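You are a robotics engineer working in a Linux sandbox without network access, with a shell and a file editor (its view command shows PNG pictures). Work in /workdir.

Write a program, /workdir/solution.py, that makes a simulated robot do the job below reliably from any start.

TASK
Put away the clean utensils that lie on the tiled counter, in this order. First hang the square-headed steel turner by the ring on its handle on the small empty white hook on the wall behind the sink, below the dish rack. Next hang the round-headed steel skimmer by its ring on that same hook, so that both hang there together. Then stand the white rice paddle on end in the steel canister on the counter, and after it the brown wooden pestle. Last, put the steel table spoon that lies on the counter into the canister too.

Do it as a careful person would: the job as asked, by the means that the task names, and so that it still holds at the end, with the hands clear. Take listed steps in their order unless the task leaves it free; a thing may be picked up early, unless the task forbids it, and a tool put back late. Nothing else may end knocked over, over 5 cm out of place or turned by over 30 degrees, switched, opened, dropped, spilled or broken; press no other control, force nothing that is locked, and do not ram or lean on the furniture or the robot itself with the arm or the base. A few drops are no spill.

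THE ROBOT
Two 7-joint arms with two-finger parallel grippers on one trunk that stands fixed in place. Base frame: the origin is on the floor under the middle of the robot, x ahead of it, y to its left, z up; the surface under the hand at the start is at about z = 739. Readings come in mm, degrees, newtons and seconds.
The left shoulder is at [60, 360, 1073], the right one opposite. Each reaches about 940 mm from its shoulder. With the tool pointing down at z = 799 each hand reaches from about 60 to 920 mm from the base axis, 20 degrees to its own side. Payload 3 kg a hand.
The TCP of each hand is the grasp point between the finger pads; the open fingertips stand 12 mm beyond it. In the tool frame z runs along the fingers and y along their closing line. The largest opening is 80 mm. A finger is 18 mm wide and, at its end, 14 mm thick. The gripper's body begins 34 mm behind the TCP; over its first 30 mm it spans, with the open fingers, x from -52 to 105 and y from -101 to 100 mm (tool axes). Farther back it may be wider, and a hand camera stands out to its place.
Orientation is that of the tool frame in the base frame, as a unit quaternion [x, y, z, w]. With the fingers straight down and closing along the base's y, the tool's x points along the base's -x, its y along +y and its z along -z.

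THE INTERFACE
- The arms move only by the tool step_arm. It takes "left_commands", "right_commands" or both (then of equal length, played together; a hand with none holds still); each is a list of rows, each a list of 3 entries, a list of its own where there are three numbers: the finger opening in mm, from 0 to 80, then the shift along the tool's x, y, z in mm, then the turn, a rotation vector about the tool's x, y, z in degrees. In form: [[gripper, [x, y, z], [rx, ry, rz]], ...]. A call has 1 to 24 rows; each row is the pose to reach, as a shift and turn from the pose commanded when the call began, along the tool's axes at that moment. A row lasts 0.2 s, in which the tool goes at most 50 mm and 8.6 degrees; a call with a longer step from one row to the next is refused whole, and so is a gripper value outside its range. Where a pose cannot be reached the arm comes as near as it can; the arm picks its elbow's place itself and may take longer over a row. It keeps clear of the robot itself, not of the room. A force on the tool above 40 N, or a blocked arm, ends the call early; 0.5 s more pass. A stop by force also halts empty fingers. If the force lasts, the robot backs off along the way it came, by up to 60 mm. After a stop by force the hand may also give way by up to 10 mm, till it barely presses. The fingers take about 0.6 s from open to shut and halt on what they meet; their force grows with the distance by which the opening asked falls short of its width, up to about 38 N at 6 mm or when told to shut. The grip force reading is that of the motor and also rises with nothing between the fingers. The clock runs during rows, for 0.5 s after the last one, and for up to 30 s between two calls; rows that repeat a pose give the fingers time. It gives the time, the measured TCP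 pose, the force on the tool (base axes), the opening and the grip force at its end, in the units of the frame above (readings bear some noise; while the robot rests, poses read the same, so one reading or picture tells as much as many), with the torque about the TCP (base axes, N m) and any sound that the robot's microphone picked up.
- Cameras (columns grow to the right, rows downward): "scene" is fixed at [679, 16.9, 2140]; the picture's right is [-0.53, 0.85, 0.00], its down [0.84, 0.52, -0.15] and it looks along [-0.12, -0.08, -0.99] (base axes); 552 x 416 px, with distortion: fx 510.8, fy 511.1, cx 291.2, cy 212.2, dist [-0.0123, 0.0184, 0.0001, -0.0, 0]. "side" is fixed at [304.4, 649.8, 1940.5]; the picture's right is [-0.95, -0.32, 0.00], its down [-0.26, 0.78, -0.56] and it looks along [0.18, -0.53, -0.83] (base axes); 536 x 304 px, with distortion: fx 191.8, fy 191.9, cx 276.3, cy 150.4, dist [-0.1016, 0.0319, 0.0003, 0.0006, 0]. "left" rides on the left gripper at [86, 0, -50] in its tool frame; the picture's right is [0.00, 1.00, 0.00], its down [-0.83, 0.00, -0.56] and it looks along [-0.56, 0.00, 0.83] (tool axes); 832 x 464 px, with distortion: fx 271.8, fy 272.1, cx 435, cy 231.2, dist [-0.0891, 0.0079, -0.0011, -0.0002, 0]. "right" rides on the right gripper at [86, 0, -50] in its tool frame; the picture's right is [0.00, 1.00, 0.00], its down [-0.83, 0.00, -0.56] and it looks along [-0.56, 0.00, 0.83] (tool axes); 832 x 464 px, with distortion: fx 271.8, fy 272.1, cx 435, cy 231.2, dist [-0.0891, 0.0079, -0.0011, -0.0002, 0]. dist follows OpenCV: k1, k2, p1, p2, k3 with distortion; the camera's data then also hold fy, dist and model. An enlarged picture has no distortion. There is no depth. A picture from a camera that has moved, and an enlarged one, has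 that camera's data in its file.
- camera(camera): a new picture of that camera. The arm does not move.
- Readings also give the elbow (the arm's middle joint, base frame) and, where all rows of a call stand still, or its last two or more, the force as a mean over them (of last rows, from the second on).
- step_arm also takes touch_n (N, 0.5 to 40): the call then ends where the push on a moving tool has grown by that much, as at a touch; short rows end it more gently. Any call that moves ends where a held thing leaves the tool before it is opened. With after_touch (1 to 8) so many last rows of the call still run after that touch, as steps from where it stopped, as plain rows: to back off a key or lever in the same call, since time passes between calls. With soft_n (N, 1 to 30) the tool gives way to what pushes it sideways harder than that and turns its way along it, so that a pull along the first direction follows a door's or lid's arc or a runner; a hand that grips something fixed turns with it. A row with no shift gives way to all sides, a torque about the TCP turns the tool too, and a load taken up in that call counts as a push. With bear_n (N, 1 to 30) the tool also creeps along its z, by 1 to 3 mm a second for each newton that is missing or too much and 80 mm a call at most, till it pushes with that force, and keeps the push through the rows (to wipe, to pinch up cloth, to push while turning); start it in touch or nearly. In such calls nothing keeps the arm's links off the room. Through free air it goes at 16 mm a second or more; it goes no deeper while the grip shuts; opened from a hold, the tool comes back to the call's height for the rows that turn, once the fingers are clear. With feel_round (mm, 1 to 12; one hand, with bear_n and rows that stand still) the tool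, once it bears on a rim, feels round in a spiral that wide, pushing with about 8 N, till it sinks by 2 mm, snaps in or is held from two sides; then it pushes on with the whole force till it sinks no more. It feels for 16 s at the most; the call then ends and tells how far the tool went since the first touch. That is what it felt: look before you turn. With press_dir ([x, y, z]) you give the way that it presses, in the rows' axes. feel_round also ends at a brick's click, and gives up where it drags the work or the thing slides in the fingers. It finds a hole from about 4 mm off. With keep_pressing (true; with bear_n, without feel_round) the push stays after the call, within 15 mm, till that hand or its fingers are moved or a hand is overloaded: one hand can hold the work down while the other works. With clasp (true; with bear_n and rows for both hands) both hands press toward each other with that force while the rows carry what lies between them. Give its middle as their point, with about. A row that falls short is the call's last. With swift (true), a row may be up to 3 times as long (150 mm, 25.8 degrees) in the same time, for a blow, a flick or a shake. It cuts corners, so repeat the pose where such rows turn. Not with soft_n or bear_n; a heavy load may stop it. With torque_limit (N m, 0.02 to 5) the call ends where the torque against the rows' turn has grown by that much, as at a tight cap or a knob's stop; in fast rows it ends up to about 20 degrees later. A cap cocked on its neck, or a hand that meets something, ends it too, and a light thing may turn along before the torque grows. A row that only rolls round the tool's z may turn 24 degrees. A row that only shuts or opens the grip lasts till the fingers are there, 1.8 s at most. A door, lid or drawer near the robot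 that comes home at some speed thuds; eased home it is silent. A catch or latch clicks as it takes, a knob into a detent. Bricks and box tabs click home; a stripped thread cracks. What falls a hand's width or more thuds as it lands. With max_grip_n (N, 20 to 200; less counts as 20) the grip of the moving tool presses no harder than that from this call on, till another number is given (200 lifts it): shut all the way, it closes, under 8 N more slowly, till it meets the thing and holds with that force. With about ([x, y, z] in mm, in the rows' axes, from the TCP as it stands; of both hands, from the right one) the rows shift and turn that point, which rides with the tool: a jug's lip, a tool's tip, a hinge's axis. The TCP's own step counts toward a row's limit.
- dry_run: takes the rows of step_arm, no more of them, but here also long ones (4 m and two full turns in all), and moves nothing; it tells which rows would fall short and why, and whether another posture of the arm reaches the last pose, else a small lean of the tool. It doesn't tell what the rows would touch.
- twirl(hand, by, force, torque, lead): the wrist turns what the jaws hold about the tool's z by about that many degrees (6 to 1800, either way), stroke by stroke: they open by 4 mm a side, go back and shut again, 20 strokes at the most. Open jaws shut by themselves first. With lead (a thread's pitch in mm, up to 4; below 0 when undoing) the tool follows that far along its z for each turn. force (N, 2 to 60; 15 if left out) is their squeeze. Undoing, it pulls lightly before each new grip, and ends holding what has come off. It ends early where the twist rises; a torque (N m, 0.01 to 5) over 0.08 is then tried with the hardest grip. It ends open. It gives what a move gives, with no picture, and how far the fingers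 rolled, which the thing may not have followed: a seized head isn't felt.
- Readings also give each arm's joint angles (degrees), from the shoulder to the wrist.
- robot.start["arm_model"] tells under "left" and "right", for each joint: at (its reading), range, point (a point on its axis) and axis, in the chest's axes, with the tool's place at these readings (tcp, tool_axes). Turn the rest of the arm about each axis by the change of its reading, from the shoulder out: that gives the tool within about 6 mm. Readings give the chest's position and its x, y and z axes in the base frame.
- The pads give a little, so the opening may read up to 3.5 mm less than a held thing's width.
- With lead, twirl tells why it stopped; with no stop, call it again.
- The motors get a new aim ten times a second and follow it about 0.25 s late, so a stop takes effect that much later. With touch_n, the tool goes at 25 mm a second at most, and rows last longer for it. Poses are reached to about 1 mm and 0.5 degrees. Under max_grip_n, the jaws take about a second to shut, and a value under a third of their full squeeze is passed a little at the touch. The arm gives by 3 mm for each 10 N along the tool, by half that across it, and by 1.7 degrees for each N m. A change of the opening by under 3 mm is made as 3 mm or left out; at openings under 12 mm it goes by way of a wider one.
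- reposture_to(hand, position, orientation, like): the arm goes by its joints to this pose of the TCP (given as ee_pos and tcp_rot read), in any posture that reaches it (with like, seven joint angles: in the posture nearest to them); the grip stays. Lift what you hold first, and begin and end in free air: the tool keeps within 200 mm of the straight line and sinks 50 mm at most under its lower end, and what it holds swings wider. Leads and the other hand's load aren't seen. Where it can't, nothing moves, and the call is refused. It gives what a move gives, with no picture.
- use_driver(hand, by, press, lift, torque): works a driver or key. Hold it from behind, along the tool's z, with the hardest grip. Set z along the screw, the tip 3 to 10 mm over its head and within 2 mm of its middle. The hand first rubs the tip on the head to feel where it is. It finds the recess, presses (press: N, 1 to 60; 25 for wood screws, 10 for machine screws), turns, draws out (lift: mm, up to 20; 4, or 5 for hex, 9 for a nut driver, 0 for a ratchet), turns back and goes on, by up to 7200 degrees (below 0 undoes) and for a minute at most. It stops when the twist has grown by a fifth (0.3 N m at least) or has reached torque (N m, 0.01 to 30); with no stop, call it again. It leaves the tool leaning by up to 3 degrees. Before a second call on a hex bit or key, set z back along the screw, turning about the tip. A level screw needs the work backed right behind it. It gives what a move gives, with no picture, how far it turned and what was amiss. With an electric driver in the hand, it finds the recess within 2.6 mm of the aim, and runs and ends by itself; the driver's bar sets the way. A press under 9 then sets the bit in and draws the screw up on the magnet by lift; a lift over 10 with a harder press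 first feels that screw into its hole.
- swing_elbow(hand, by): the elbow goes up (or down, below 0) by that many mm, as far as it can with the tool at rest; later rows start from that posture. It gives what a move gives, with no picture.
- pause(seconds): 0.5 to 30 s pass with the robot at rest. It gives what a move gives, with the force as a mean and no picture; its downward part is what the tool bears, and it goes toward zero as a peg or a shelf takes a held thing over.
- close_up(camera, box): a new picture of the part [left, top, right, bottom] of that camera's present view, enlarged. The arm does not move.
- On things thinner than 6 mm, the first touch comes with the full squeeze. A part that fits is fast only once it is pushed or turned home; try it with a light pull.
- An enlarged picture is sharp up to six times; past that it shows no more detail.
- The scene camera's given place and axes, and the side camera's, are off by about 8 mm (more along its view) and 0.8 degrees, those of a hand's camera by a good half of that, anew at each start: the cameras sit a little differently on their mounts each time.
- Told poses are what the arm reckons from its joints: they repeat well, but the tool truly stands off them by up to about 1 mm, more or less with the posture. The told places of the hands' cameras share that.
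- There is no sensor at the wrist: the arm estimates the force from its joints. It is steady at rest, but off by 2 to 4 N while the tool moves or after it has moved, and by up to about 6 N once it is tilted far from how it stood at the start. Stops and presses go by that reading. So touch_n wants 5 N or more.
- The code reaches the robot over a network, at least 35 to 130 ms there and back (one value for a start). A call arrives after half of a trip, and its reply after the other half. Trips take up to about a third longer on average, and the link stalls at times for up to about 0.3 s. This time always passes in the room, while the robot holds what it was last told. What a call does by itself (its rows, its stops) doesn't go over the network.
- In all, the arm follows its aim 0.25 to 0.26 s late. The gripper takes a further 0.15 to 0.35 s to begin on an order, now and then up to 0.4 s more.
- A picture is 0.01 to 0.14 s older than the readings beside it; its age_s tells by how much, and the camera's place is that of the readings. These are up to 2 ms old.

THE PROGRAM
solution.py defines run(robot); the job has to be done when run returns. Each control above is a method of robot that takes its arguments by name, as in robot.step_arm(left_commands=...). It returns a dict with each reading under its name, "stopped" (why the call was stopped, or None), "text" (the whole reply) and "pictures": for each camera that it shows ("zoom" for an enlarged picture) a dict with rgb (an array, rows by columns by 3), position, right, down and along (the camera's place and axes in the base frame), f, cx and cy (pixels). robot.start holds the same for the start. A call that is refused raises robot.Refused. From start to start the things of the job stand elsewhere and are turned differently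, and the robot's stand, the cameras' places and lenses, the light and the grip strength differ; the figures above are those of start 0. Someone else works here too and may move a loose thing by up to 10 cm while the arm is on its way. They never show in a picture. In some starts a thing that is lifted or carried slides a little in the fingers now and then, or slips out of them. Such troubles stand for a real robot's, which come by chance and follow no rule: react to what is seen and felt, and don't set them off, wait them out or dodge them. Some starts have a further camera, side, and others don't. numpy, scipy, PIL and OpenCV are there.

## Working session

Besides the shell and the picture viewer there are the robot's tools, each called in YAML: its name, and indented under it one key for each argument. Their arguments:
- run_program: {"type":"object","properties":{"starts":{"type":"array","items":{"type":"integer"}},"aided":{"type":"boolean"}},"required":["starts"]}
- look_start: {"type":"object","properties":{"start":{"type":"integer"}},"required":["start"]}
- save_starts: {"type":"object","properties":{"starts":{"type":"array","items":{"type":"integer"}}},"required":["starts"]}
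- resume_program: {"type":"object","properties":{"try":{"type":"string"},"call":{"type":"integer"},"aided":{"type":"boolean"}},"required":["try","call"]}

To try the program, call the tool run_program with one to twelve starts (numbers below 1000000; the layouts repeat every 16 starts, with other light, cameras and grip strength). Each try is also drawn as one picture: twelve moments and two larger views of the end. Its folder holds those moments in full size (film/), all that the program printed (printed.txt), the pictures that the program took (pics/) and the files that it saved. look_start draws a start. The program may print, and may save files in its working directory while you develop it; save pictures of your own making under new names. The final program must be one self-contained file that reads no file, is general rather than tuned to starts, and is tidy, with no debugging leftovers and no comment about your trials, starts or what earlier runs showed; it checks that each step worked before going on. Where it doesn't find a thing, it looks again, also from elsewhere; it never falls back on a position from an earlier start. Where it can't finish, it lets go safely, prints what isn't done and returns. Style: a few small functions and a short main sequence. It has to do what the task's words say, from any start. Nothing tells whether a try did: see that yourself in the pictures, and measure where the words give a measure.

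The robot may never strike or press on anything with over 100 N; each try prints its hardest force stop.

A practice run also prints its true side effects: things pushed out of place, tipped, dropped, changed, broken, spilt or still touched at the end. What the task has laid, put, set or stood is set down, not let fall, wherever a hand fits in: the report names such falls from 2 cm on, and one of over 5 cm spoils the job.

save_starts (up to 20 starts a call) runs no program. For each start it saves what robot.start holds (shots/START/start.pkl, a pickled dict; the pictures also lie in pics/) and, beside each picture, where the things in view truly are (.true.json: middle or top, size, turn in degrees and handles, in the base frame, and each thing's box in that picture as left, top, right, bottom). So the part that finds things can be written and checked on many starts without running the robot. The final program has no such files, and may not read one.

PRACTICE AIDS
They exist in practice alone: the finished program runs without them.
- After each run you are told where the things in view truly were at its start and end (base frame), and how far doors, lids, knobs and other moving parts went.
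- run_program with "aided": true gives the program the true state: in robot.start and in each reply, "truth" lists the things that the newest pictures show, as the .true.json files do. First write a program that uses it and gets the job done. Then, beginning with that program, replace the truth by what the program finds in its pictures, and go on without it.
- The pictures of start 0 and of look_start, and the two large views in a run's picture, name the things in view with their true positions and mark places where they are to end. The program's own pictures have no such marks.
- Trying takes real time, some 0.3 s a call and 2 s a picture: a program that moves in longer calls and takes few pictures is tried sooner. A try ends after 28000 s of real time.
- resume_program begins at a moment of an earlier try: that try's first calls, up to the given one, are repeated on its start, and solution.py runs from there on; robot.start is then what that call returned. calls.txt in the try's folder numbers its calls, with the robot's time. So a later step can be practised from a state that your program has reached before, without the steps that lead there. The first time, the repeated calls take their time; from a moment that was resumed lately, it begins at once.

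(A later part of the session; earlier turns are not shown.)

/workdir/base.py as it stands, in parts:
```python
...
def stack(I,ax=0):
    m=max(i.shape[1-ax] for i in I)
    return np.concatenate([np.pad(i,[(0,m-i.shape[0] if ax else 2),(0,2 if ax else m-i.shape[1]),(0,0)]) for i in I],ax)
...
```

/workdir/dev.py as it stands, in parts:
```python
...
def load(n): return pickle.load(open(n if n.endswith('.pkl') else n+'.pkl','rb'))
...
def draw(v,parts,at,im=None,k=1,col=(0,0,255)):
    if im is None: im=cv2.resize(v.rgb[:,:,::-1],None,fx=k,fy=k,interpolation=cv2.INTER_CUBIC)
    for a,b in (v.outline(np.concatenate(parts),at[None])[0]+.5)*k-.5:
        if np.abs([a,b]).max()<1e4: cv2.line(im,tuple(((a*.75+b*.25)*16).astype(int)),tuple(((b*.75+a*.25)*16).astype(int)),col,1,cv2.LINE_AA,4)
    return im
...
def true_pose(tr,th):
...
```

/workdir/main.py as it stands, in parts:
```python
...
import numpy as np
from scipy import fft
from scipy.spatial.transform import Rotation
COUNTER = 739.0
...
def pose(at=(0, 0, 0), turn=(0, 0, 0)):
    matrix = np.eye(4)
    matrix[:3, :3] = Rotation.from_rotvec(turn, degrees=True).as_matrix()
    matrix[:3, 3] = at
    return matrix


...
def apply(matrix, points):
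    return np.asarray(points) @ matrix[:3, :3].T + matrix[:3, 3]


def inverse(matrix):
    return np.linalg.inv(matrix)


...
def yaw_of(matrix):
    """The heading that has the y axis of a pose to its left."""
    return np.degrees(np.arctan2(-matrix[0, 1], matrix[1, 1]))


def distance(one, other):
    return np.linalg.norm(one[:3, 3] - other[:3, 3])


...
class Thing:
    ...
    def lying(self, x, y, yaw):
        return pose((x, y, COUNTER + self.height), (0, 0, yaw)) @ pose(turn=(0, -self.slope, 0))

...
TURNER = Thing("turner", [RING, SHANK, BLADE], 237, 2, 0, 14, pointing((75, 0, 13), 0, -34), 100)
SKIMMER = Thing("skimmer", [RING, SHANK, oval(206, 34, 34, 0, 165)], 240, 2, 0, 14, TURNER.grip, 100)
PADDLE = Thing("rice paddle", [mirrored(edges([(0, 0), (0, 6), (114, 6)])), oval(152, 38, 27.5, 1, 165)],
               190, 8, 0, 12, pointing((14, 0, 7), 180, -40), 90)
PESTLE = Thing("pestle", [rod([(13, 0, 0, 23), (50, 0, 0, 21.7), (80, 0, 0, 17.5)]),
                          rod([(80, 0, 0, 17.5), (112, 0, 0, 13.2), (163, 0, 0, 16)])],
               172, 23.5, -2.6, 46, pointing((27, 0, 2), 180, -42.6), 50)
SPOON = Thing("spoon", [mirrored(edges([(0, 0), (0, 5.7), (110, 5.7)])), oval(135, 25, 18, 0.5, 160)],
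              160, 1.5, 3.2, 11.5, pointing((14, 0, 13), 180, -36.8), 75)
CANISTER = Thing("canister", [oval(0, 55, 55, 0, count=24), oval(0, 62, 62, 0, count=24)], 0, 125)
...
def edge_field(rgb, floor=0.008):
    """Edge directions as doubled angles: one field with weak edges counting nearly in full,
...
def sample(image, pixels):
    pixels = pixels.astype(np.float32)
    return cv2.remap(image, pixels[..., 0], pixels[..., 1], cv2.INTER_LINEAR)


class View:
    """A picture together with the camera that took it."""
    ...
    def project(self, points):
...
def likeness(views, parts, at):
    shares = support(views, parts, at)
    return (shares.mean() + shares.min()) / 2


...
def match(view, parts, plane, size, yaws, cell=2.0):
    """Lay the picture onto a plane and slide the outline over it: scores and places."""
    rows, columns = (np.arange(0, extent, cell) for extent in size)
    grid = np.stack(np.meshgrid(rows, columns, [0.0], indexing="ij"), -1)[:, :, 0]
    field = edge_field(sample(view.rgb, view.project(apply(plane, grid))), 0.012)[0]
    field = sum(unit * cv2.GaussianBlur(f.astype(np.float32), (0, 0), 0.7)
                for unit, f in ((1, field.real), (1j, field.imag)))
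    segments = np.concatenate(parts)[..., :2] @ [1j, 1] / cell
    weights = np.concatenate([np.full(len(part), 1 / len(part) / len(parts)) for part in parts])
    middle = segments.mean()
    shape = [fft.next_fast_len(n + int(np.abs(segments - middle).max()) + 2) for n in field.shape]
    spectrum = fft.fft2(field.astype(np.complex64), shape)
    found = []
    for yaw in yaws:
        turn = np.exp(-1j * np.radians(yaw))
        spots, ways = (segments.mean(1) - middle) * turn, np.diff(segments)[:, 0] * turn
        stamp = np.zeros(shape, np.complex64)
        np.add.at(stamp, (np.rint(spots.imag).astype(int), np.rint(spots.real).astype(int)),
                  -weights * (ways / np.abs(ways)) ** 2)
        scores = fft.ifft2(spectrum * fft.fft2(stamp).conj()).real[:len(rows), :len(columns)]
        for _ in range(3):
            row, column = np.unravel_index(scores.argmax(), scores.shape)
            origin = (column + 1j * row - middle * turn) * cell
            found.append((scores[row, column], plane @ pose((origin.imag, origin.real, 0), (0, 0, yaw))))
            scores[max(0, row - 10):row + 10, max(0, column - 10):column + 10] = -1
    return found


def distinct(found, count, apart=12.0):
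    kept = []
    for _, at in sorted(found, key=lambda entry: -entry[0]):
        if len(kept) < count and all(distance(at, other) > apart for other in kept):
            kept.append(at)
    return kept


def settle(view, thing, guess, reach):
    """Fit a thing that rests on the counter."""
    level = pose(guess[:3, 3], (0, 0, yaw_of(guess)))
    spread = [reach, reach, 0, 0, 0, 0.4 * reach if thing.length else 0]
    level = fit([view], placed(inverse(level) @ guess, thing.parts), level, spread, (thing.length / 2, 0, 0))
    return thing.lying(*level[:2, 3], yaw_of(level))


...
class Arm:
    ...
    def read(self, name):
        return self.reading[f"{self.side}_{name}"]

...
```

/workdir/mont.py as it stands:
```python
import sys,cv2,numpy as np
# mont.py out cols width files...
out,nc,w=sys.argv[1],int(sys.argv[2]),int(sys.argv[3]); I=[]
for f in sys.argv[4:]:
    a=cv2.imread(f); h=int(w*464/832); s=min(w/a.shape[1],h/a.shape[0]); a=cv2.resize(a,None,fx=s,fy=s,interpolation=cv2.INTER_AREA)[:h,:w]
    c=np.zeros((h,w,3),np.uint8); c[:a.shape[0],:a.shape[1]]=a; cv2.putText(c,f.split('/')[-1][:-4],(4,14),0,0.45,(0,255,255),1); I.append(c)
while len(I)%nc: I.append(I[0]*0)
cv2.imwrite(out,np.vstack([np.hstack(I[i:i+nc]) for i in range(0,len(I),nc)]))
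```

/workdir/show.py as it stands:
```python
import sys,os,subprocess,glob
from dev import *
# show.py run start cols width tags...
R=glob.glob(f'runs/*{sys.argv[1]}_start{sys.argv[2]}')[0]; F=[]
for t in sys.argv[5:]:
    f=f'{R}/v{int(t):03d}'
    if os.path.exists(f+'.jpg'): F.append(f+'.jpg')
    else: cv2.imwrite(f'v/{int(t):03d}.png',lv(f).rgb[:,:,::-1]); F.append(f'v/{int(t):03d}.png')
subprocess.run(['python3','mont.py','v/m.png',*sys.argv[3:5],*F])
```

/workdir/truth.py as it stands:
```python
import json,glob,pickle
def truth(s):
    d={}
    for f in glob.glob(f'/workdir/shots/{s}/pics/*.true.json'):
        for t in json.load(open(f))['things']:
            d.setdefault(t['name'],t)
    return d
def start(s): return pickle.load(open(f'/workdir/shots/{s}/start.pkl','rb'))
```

View /workdir/start0/pics/000_scene.png

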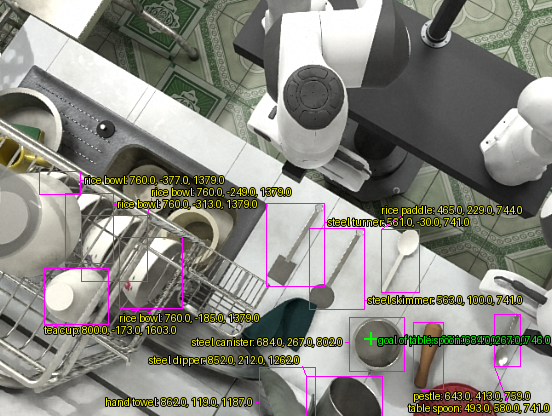

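```bash
cd /workdir && python3 show.py 011 28 2 832 29 63 97 132 && python3 - <<'E'
import pickle
d=pickle.load(open('/workdir/runs/005_start17/sl.pkl','rb')); print(d.keys()); print({k:(type(v),getattr(v,'shape',None)) for k,v in d.items()})
E
```

```text
dict_keys(['position', 'right', 'down', 'along', 'f', 'cx', 'cy', 'fy', 'dist', 'model', 'age_s', 'rgb', 'state'])
{'position': (<class 'numpy.ndarray'>, (3,)), 'right': (<class 'numpy.ndarray'>, (3,)), 'down': (<class 'numpy.ndarray'>, (3,)), 'along': (<class 'numpy.ndarray'>, (3,)), 'f': (<class 'float'>, None), 'cx': (<class 'float'>, None), 'cy': (<class 'float'>, None), 'fy': (<class 'float'>, None), 'dist': (<class 'numpy.ndarray'>, (5,)), 'model': (<class 'str'>, None), 'age_s': (<class 'float'>, None), 'rgb': (<class 'numpy.ndarray'>, (464, 832, 3)), 'state': (<class 'dict'>, None)}
```

View /workdir/v/m.png

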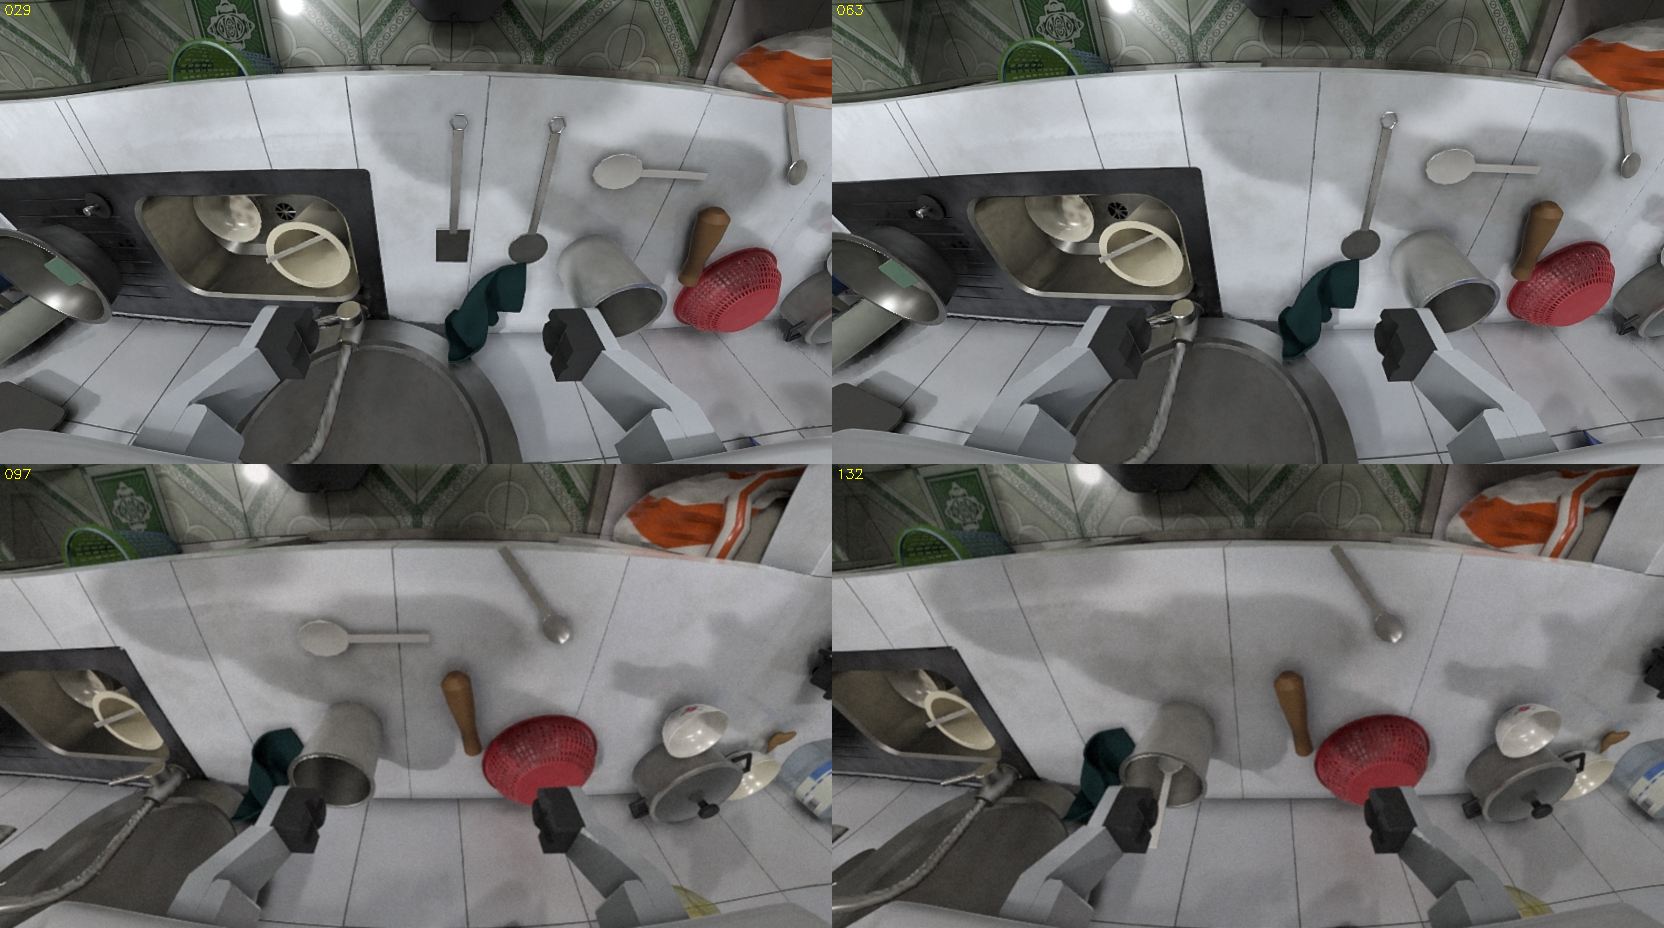

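```bash
cd /workdir && cat > t6.py <<'E'
from dev import *
def counter_match(view,th,y0):
    plane=pose((300,y0,COUNTER+th.height+(4 if th is SPOON else 0)))
    return match(view,th.parts,plane,(560,700),range(0,360,3) if th.length else [0])
for s in (17,18,20,25,26,30):
    for n,y0,things in (('sr',-350,(TURNER,SKIMMER,CANISTER)),('sl',50,(PADDLE,PESTLE,SPOON,CANISTER))):
        p=load(f'runs/005_start{s}/{n}'); v=View(p)
        for th in things:
            t0=time.time(); f=counter_match(v,th,y0); T=true_pose(s,th)
            c=distinct(f,5,20); sc=[max(a for a,b in f if b is at) for at in c]
            out=[]
            for a,at in zip(sc,c):
                g=settle(v,th,th.lying(*at[:2,3],yaw_of(at)),4)
                ok=distance(g,T)<20 and (not th.length or abs((yaw_of(g)-yaw_of(T)+180)%360-180)<10)
                out.append('%s%.2f/%.2f'%('*' if ok else ' ',a,likeness([v],th.parts,g)))
            print(s,n,th.name.ljust(12),*out,'%.1fs'%(time.time()-t0))
print(v.eye)
E
python3 t6.py
```

```text
17 sr turner       *0.74/0.62  0.55/0.44  0.55/0.36 *0.49/0.62  0.47/0.43 1.9s
17 sr skimmer      *0.73/0.67  0.64/0.57  0.52/0.33  0.48/0.35  0.48/0.42 1.4s
17 sr canister      0.55/0.51  0.39/0.26  0.37/0.38 0.4s
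17 sl rice paddle  *0.75/0.79  0.75/0.69  0.74/0.69 *0.66/0.70  0.64/0.50 0.8s
17 sl pestle        0.98/0.50  0.98/0.42  0.98/0.70  0.98/0.55  0.98/0.57 0.8s
17 sl spoon         0.82/0.79  0.74/0.65  0.73/0.67  0.70/0.63  0.69/0.79 0.7s
17 sl canister     *0.72/0.70  0.56/0.56  0.50/0.40 0.4s
18 sr turner       *0.73/0.74 *0.56/0.46  0.50/0.36  0.45/0.24  0.45/0.28 1.6s
18 sr skimmer      *0.69/0.66  0.59/0.53  0.54/0.42  0.52/0.35  0.49/0.34 1.4s
18 sr canister     *0.56/0.56  0.54/0.45  0.38/0.29 0.4s
18 sl rice paddle   0.75/0.72 *0.74/0.81  0.69/0.68  0.62/0.51  0.62/0.51 1.0s
18 sl pestle        0.99/0.58  0.99/0.53  0.99/0.55  0.99/0.56  0.99/0.52 0.8s
18 sl spoon         0.79/0.75  0.71/0.75  0.70/0.66  0.69/0.62  0.68/0.63 0.7s
18 sl canister     *0.58/0.63  0.42/0.47  0.36/0.29 0.3s
20 sr turner       *0.80/0.70  0.57/0.51  0.51/0.40  0.47/0.39  0.46/0.33 1.6s
20 sr skimmer      *0.69/0.54  0.64/0.62  0.53/0.39  0.53/0.38  0.51/0.43 1.3s
20 sr canister     *0.87/0.88  0.57/0.44  0.45/0.37 0.4s
20 sl rice paddle   0.67/0.62  0.60/0.49  0.60/0.48  0.59/0.59 *0.58/0.82 0.8s
20 sl pestle       *0.96/0.99  0.96/0.68  0.96/0.51  0.96/0.61  0.95/0.54 0.8s
20 sl spoon         0.73/0.70  0.67/0.64 *0.65/0.49  0.64/0.60  0.63/0.53 0.7s
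20 sl canister     *0.77/0.76  0.45/0.43  0.42/0.37 0.3s
25 sr turner       *0.71/0.58 *0.56/0.58  0.50/0.35  0.44/0.30  0.43/0.31 1.5s
25 sr skimmer      *0.68/0.53  0.63/0.57  0.53/0.42  0.50/0.50  0.46/0.32 1.2s
25 sr canister      0.48/0.43 *0.42/0.40  0.37/0.37 0.4s
25 sl rice paddle   0.74/0.70  0.70/0.69 *0.63/0.75  0.62/0.47  0.59/0.50 0.9s
25 sl pestle        0.98/0.48  0.98/0.67  0.98/0.51  0.98/0.71  0.98/0.44 0.9s
25 sl spoon         0.80/0.76  0.71/0.76  0.69/0.63  0.69/0.73  0.68/0.63 0.8s
25 sl canister     *0.73/0.66  0.49/0.47  0.47/0.38 0.4s
26 sr turner       *0.74/0.68  0.54/0.44  0.51/0.36  0.50/0.47  0.50/0.37 1.5s
26 sr skimmer      *0.71/0.58  0.60/0.43  0.50/0.37  0.48/0.33  0.48/0.33 1.3s
26 sr canister     *0.89/0.90  0.50/0.41  0.47/0.41 0.4s
26 sl rice paddle  *0.74/0.85  0.72/0.64  0.68/0.65  0.63/0.56  0.61/0.65 0.8s
26 sl pestle        0.98/0.52  0.98/0.59  0.97/0.46  0.97/0.60  0.97/0.53 0.7s
26 sl spoon         0.79/0.76  0.72/0.71  0.71/0.70  0.68/0.63  0.68/0.59 0.7s
26 sl canister     *0.85/0.87  0.40/0.45  0.36/0.34 0.3s
30 sr turner       *0.78/0.73  0.56/0.50  0.53/0.36  0.47/0.37  0.46/0.29 1.6s
30 sr skimmer      *0.71/0.58  0.63/0.55  0.53/0.40  0.52/0.38  0.48/0.26 1.5s
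30 sr canister     *0.86/0.85  0.53/0.49  0.38/0.32 0.4s
30 sl rice paddle   0.69/0.65 *0.67/0.82  0.64/0.58  0.63/0.54 *0.63/0.70 0.9s
30 sl pestle       *0.97/0.99  0.96/0.81  0.96/0.55  0.95/0.81  0.95/0.76 0.9s
30 sl spoon         0.75/0.71  0.68/0.65 *0.68/0.65  0.65/0.49  0.65/0.64 0.6s
30 sl canister     *0.87/0.87  0.54/0.53  0.39/0.46 0.3s
[ 312.8  360.4 1110.3]
```

```bash
cd /workdir && python3 mont.py v/m.png 2 832 runs/005_start{17,18,20,25,26,30}/sl.png
```

```text
(no output)
```

View /workdir/v/m.png

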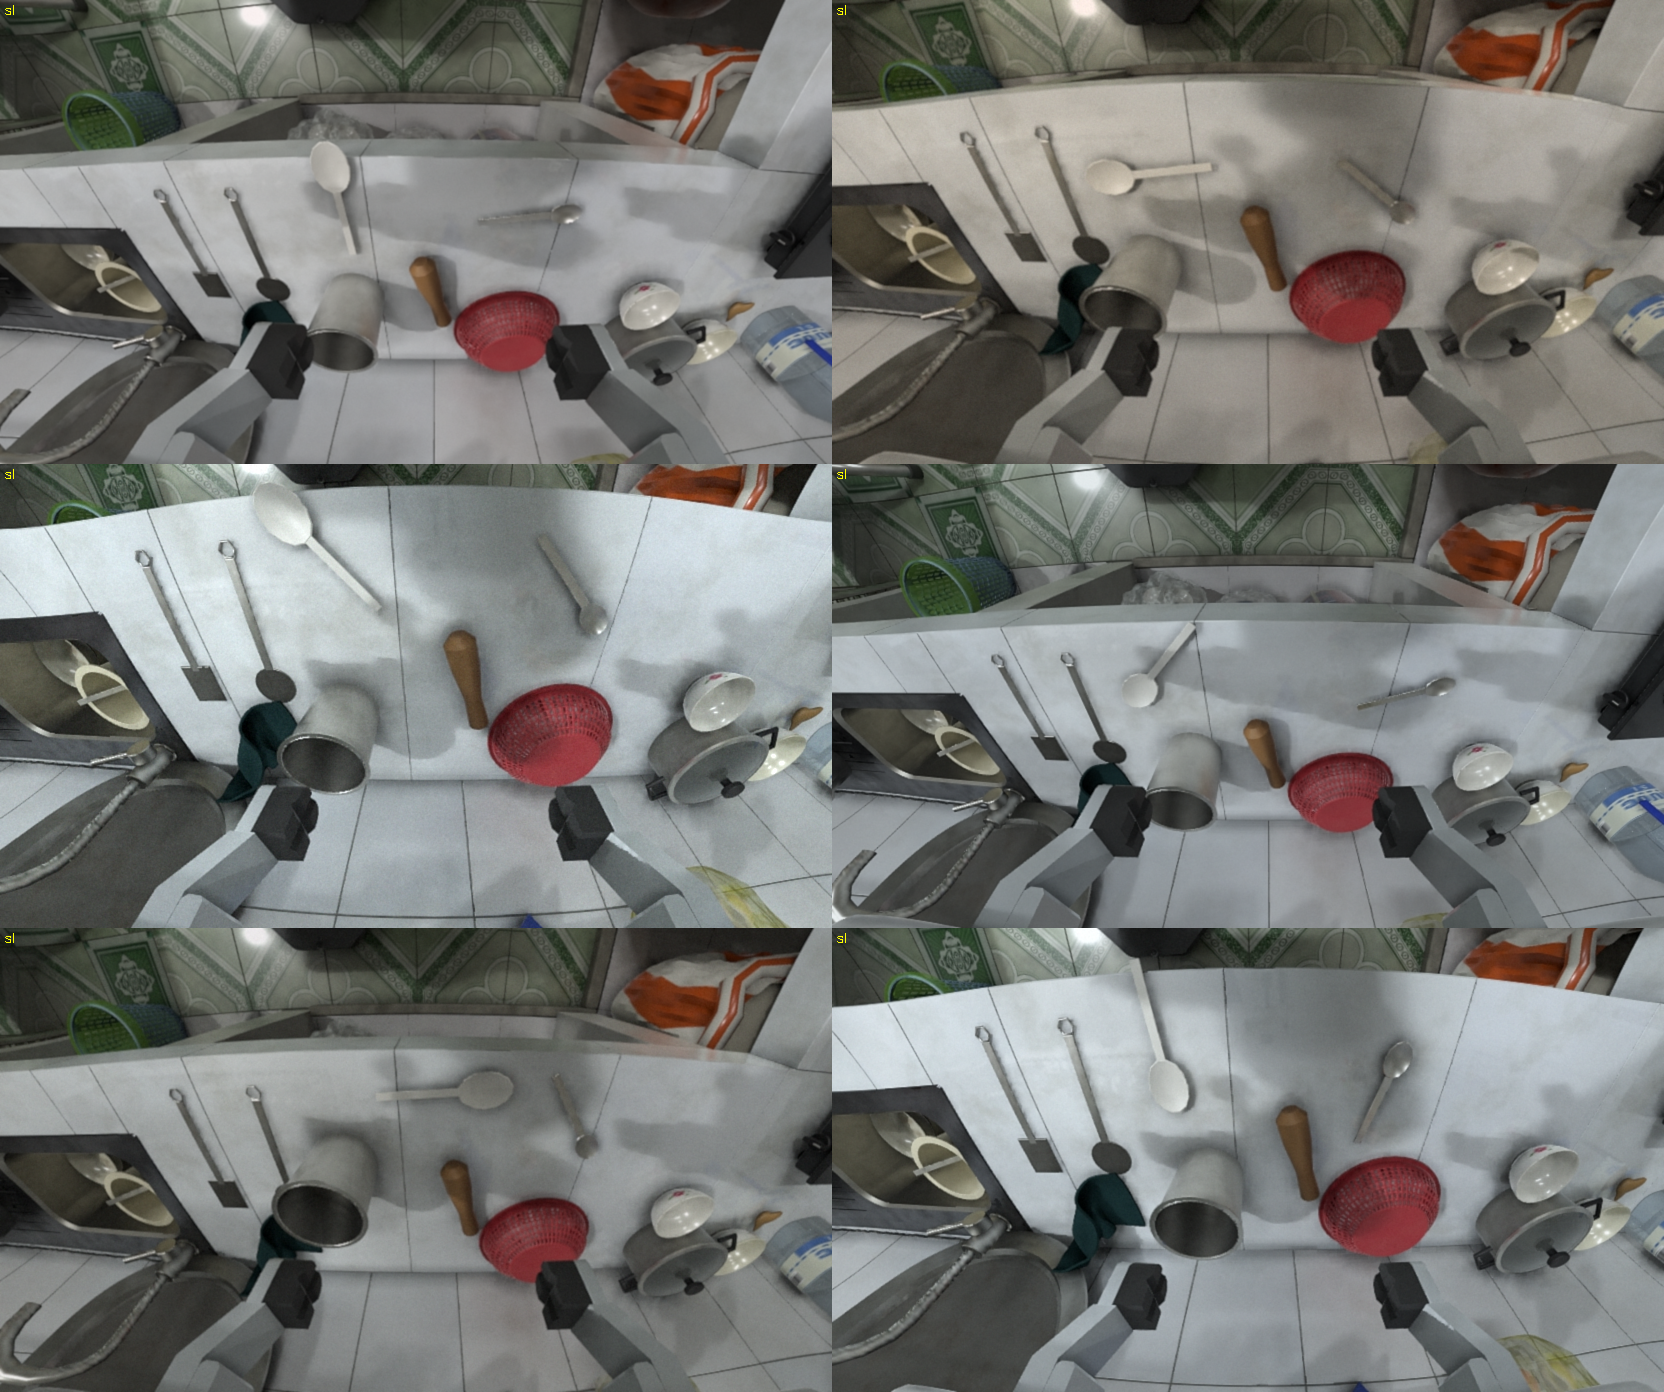

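```bash
cd /workdir && python3 mont.py v/m.png 2 832 runs/005_start{17,18,26,30}/slz.png; grep -n "slz" runs/005_start17/solution.py
```

```text
67:    b.pic('left','slz',[165,0,705,301]);b.pic('right','srz',[165,0,705,301])
```

View /workdir/v/m.png

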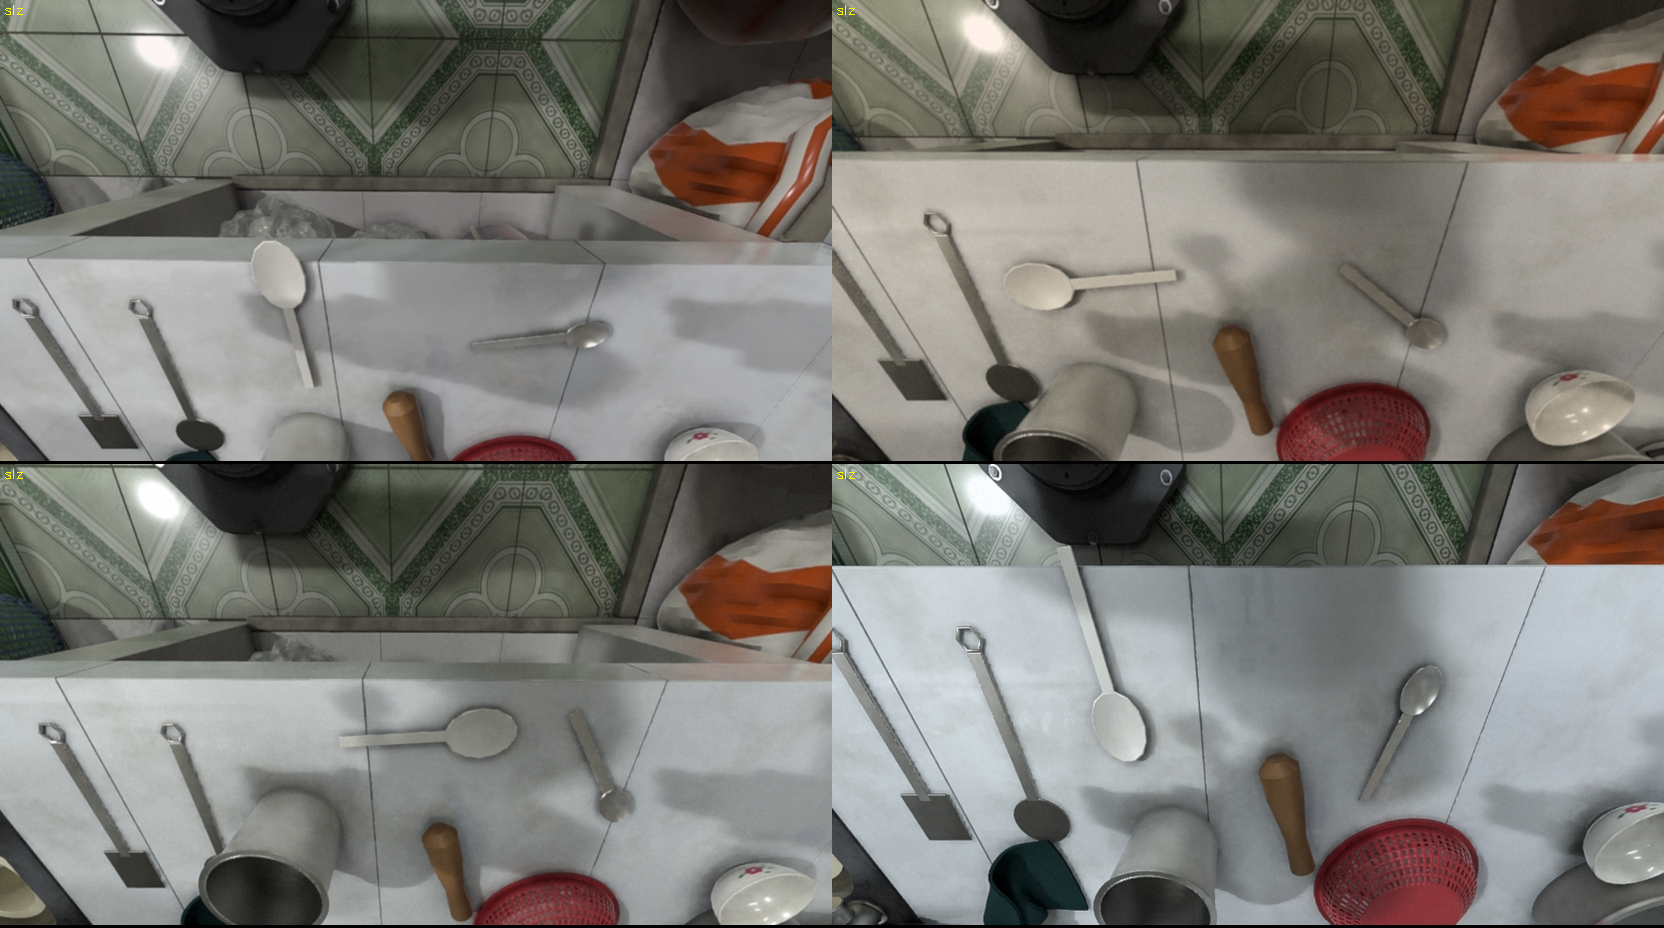

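```bash
cd /workdir && python3 - <<'E'
s=open('main.py').read()
old=s[s.index("    field = edge_field(sample(view.rgb"):s.index("    segments = np.concatenate(parts)[..., :2] @")]
new='''    field = edge_field(sample(view.rgb, view.project(apply(plane, grid))), 0.012)[0]
    field = ndimage.gaussian_filter(field, 0.7) - ndimage.gaussian_filter(field, 4)
'''
s=s.replace(old,new).replace("from scipy import fft","from scipy import fft, ndimage")
open('main.py','w').write(s)
E
cat > t6.py <<'E'
from dev import *
def counter_match(view,th,y0,wall):
    plane=pose((wall-530,y0,COUNTER+th.height+(4 if th is SPOON else 0)))
    return match(view,th.parts,plane,(400,700),range(0,360,3) if th.length else [0])
for s in (17,18,20,25,26,30):
    wall=truth(s%16)['white hook']['top'][0]+21
    for n,y0,things in (('srz',-350,(TURNER,SKIMMER)),('slz',50,(PADDLE,PESTLE,SPOON))):
        p=load(f'runs/005_start{s}/{n}'); v=View(p)
        for th in things:
            t0=time.time(); f=counter_match(v,th,y0,wall); T=true_pose(s,th)
            c=distinct(f,5,20); sc=[max(a for a,b in f if b is at) for at in c]
            out=[]
            for a,at in zip(sc,c):
                g=settle(v,th,th.lying(*at[:2,3],yaw_of(at)),4)
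                ok=distance(g,T)<20 and (not th.length or abs((yaw_of(g)-yaw_of(T)+180)%360-180)<10)
                out.append('%s%.2f/%.2f'%('*' if ok else ' ',a,likeness([v],th.parts,g)))
            print(s,n,th.name.ljust(12),*out,'%.1fs'%(time.time()-t0))
E
python3 t6.py
```

```text
17 srz turner       *0.37/0.67  0.30/0.43  0.26/0.40  0.23/0.37  0.23/0.35 1.3s
17 srz skimmer      *0.33/0.66  0.29/0.37  0.28/0.64  0.23/0.21  0.22/0.43 1.1s
17 slz rice paddle  *0.36/0.82 *0.25/0.69 *0.21/0.83  0.21/0.21  0.20/0.39 0.6s
17 slz pestle        0.68/0.07  0.67/-0.15  0.67/-0.24  0.64/-0.10  0.60/-0.14 0.6s
17 slz spoon         0.25/0.44 *0.23/0.63  0.23/0.38  0.23/0.10  0.22/0.50 0.5s
18 srz turner       *0.45/0.83 *0.28/0.49  0.25/0.35  0.25/0.32  0.22/0.27 1.6s
18 srz skimmer      *0.36/0.72  0.34/0.58  0.27/0.28  0.26/0.40  0.22/0.35 1.3s
18 slz rice paddle  *0.30/0.88  0.22/0.39  0.20/0.38  0.19/0.15  0.19/0.52 0.8s
18 slz pestle        0.51/0.38  0.51/0.34  0.47/0.40  0.47/0.35  0.44/0.10 0.5s
18 slz spoon         0.26/0.21  0.24/0.25  0.24/0.17  0.23/0.71  0.23/0.05 0.5s
20 srz turner       *0.43/0.80  0.29/0.49  0.25/0.34  0.24/0.25  0.24/0.15 1.1s
20 srz skimmer      *0.32/0.63  0.31/0.58  0.27/0.41  0.26/0.31  0.26/0.45 1.2s
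20 slz rice paddle  *0.31/0.86  0.27/0.44  0.26/0.29  0.24/0.31  0.23/0.36 0.7s
20 slz pestle        0.73/0.27  0.72/0.32  0.71/0.38  0.71/0.34  0.71/0.36 0.5s
20 slz spoon         0.25/0.48  0.25/0.70  0.24/0.22  0.23/0.48  0.23/0.22 0.5s
25 srz turner       *0.40/0.73  0.33/0.45  0.24/0.30  0.22/0.32  0.22/0.31 1.2s
25 srz skimmer      *0.33/0.66  0.30/0.41  0.29/0.60  0.23/0.25  0.22/0.19 1.2s
25 slz rice paddle  *0.26/0.83  0.19/0.33  0.19/0.04  0.18/0.14  0.18/0.56 0.7s
25 slz pestle        0.65/0.02  0.65/-0.05  0.63/0.32  0.62/0.28  0.57/-0.15 0.7s
25 slz spoon         0.23/0.13  0.23/0.07 *0.23/0.69  0.22/0.12  0.22/0.47 0.6s
26 srz turner       *0.41/0.61  0.29/0.41 *0.28/0.67  0.27/0.39  0.27/0.26 1.3s
26 srz skimmer      *0.34/0.63  0.31/0.53  0.26/0.38  0.26/0.42  0.26/0.37 1.1s
26 slz rice paddle  *0.32/0.90  0.21/0.06  0.21/-0.01  0.21/0.10  0.21/0.37 0.6s
26 slz pestle        0.61/-0.14  0.60/-0.02  0.60/-0.11  0.60/0.01  0.60/-0.10 0.7s
26 slz spoon         0.26/0.36  0.25/0.54  0.23/0.73 *0.22/0.51  0.21/0.42 0.6s
30 srz turner       *0.45/0.79  0.28/0.44  0.28/0.39  0.27/0.20  0.25/0.37 1.5s
30 srz skimmer      *0.37/0.72  0.35/0.53  0.28/0.17  0.28/0.30  0.28/0.37 1.3s
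30 slz rice paddle  *0.29/0.89  0.25/0.31  0.24/0.24  0.23/0.27  0.22/0.34 0.7s
30 slz pestle        0.72/0.29  0.71/0.37  0.70/0.28  0.70/0.09  0.70/0.27 0.7s
30 slz spoon         0.28/0.27 *0.27/0.80  0.27/0.37  0.25/0.23  0.25/0.42 0.7s
```

```bash
cd /workdir && cat > t7.py <<'E'
from dev import *
ims=[]
for s in (17,20,26):
    wall=truth(s%16)['white hook']['top'][0]+21
    v=View(load(f'runs/005_start{s}/slz'))
    plane=pose((wall-530,250,COUNTER+5))
    grid=np.stack(np.meshgrid(np.arange(0,300,1.),np.arange(0,500,1.),[0.],indexing='ij'),-1)[:,:,0]
    o=sample(v.rgb,v.project(apply(plane,grid)))
    o=draw(type('V',(),dict(outline=lambda s_,seg,at:(apply(inverse(plane),(lambda p:v.eye+(p-v.eye)*((plane[2,3]-v.eye[2])/(p[...,2:]-v.eye[2])))(apply(at[0],seg[...,:3])))[None,...,1::-1])))(),[SPOON.parts[0][:1]],true_pose(s,SPOON),im=o.copy())
    L=np.log(o.astype(np.float32)+12)
    c=cv2.GaussianBlur(L[...,0]-L[...,2],(0,0),1.2); c=np.clip(128+(c-np.median(c))*900,0,255).astype(np.uint8)
    g=L.mean(2); g=cv2.GaussianBlur(g,(0,0),1.0); g=np.clip(128+(g-cv2.GaussianBlur(g,(0,0),8))*900,0,255).astype(np.uint8)
    ims.append(np.hstack([o[:,:,::-1],cv2.cvtColor(g,8),cv2.cvtColor(c,8)]))
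cv2.imwrite('v/m.png',np.vstack(ims))
E
python3 t7.py
```

```text
(no output)
```

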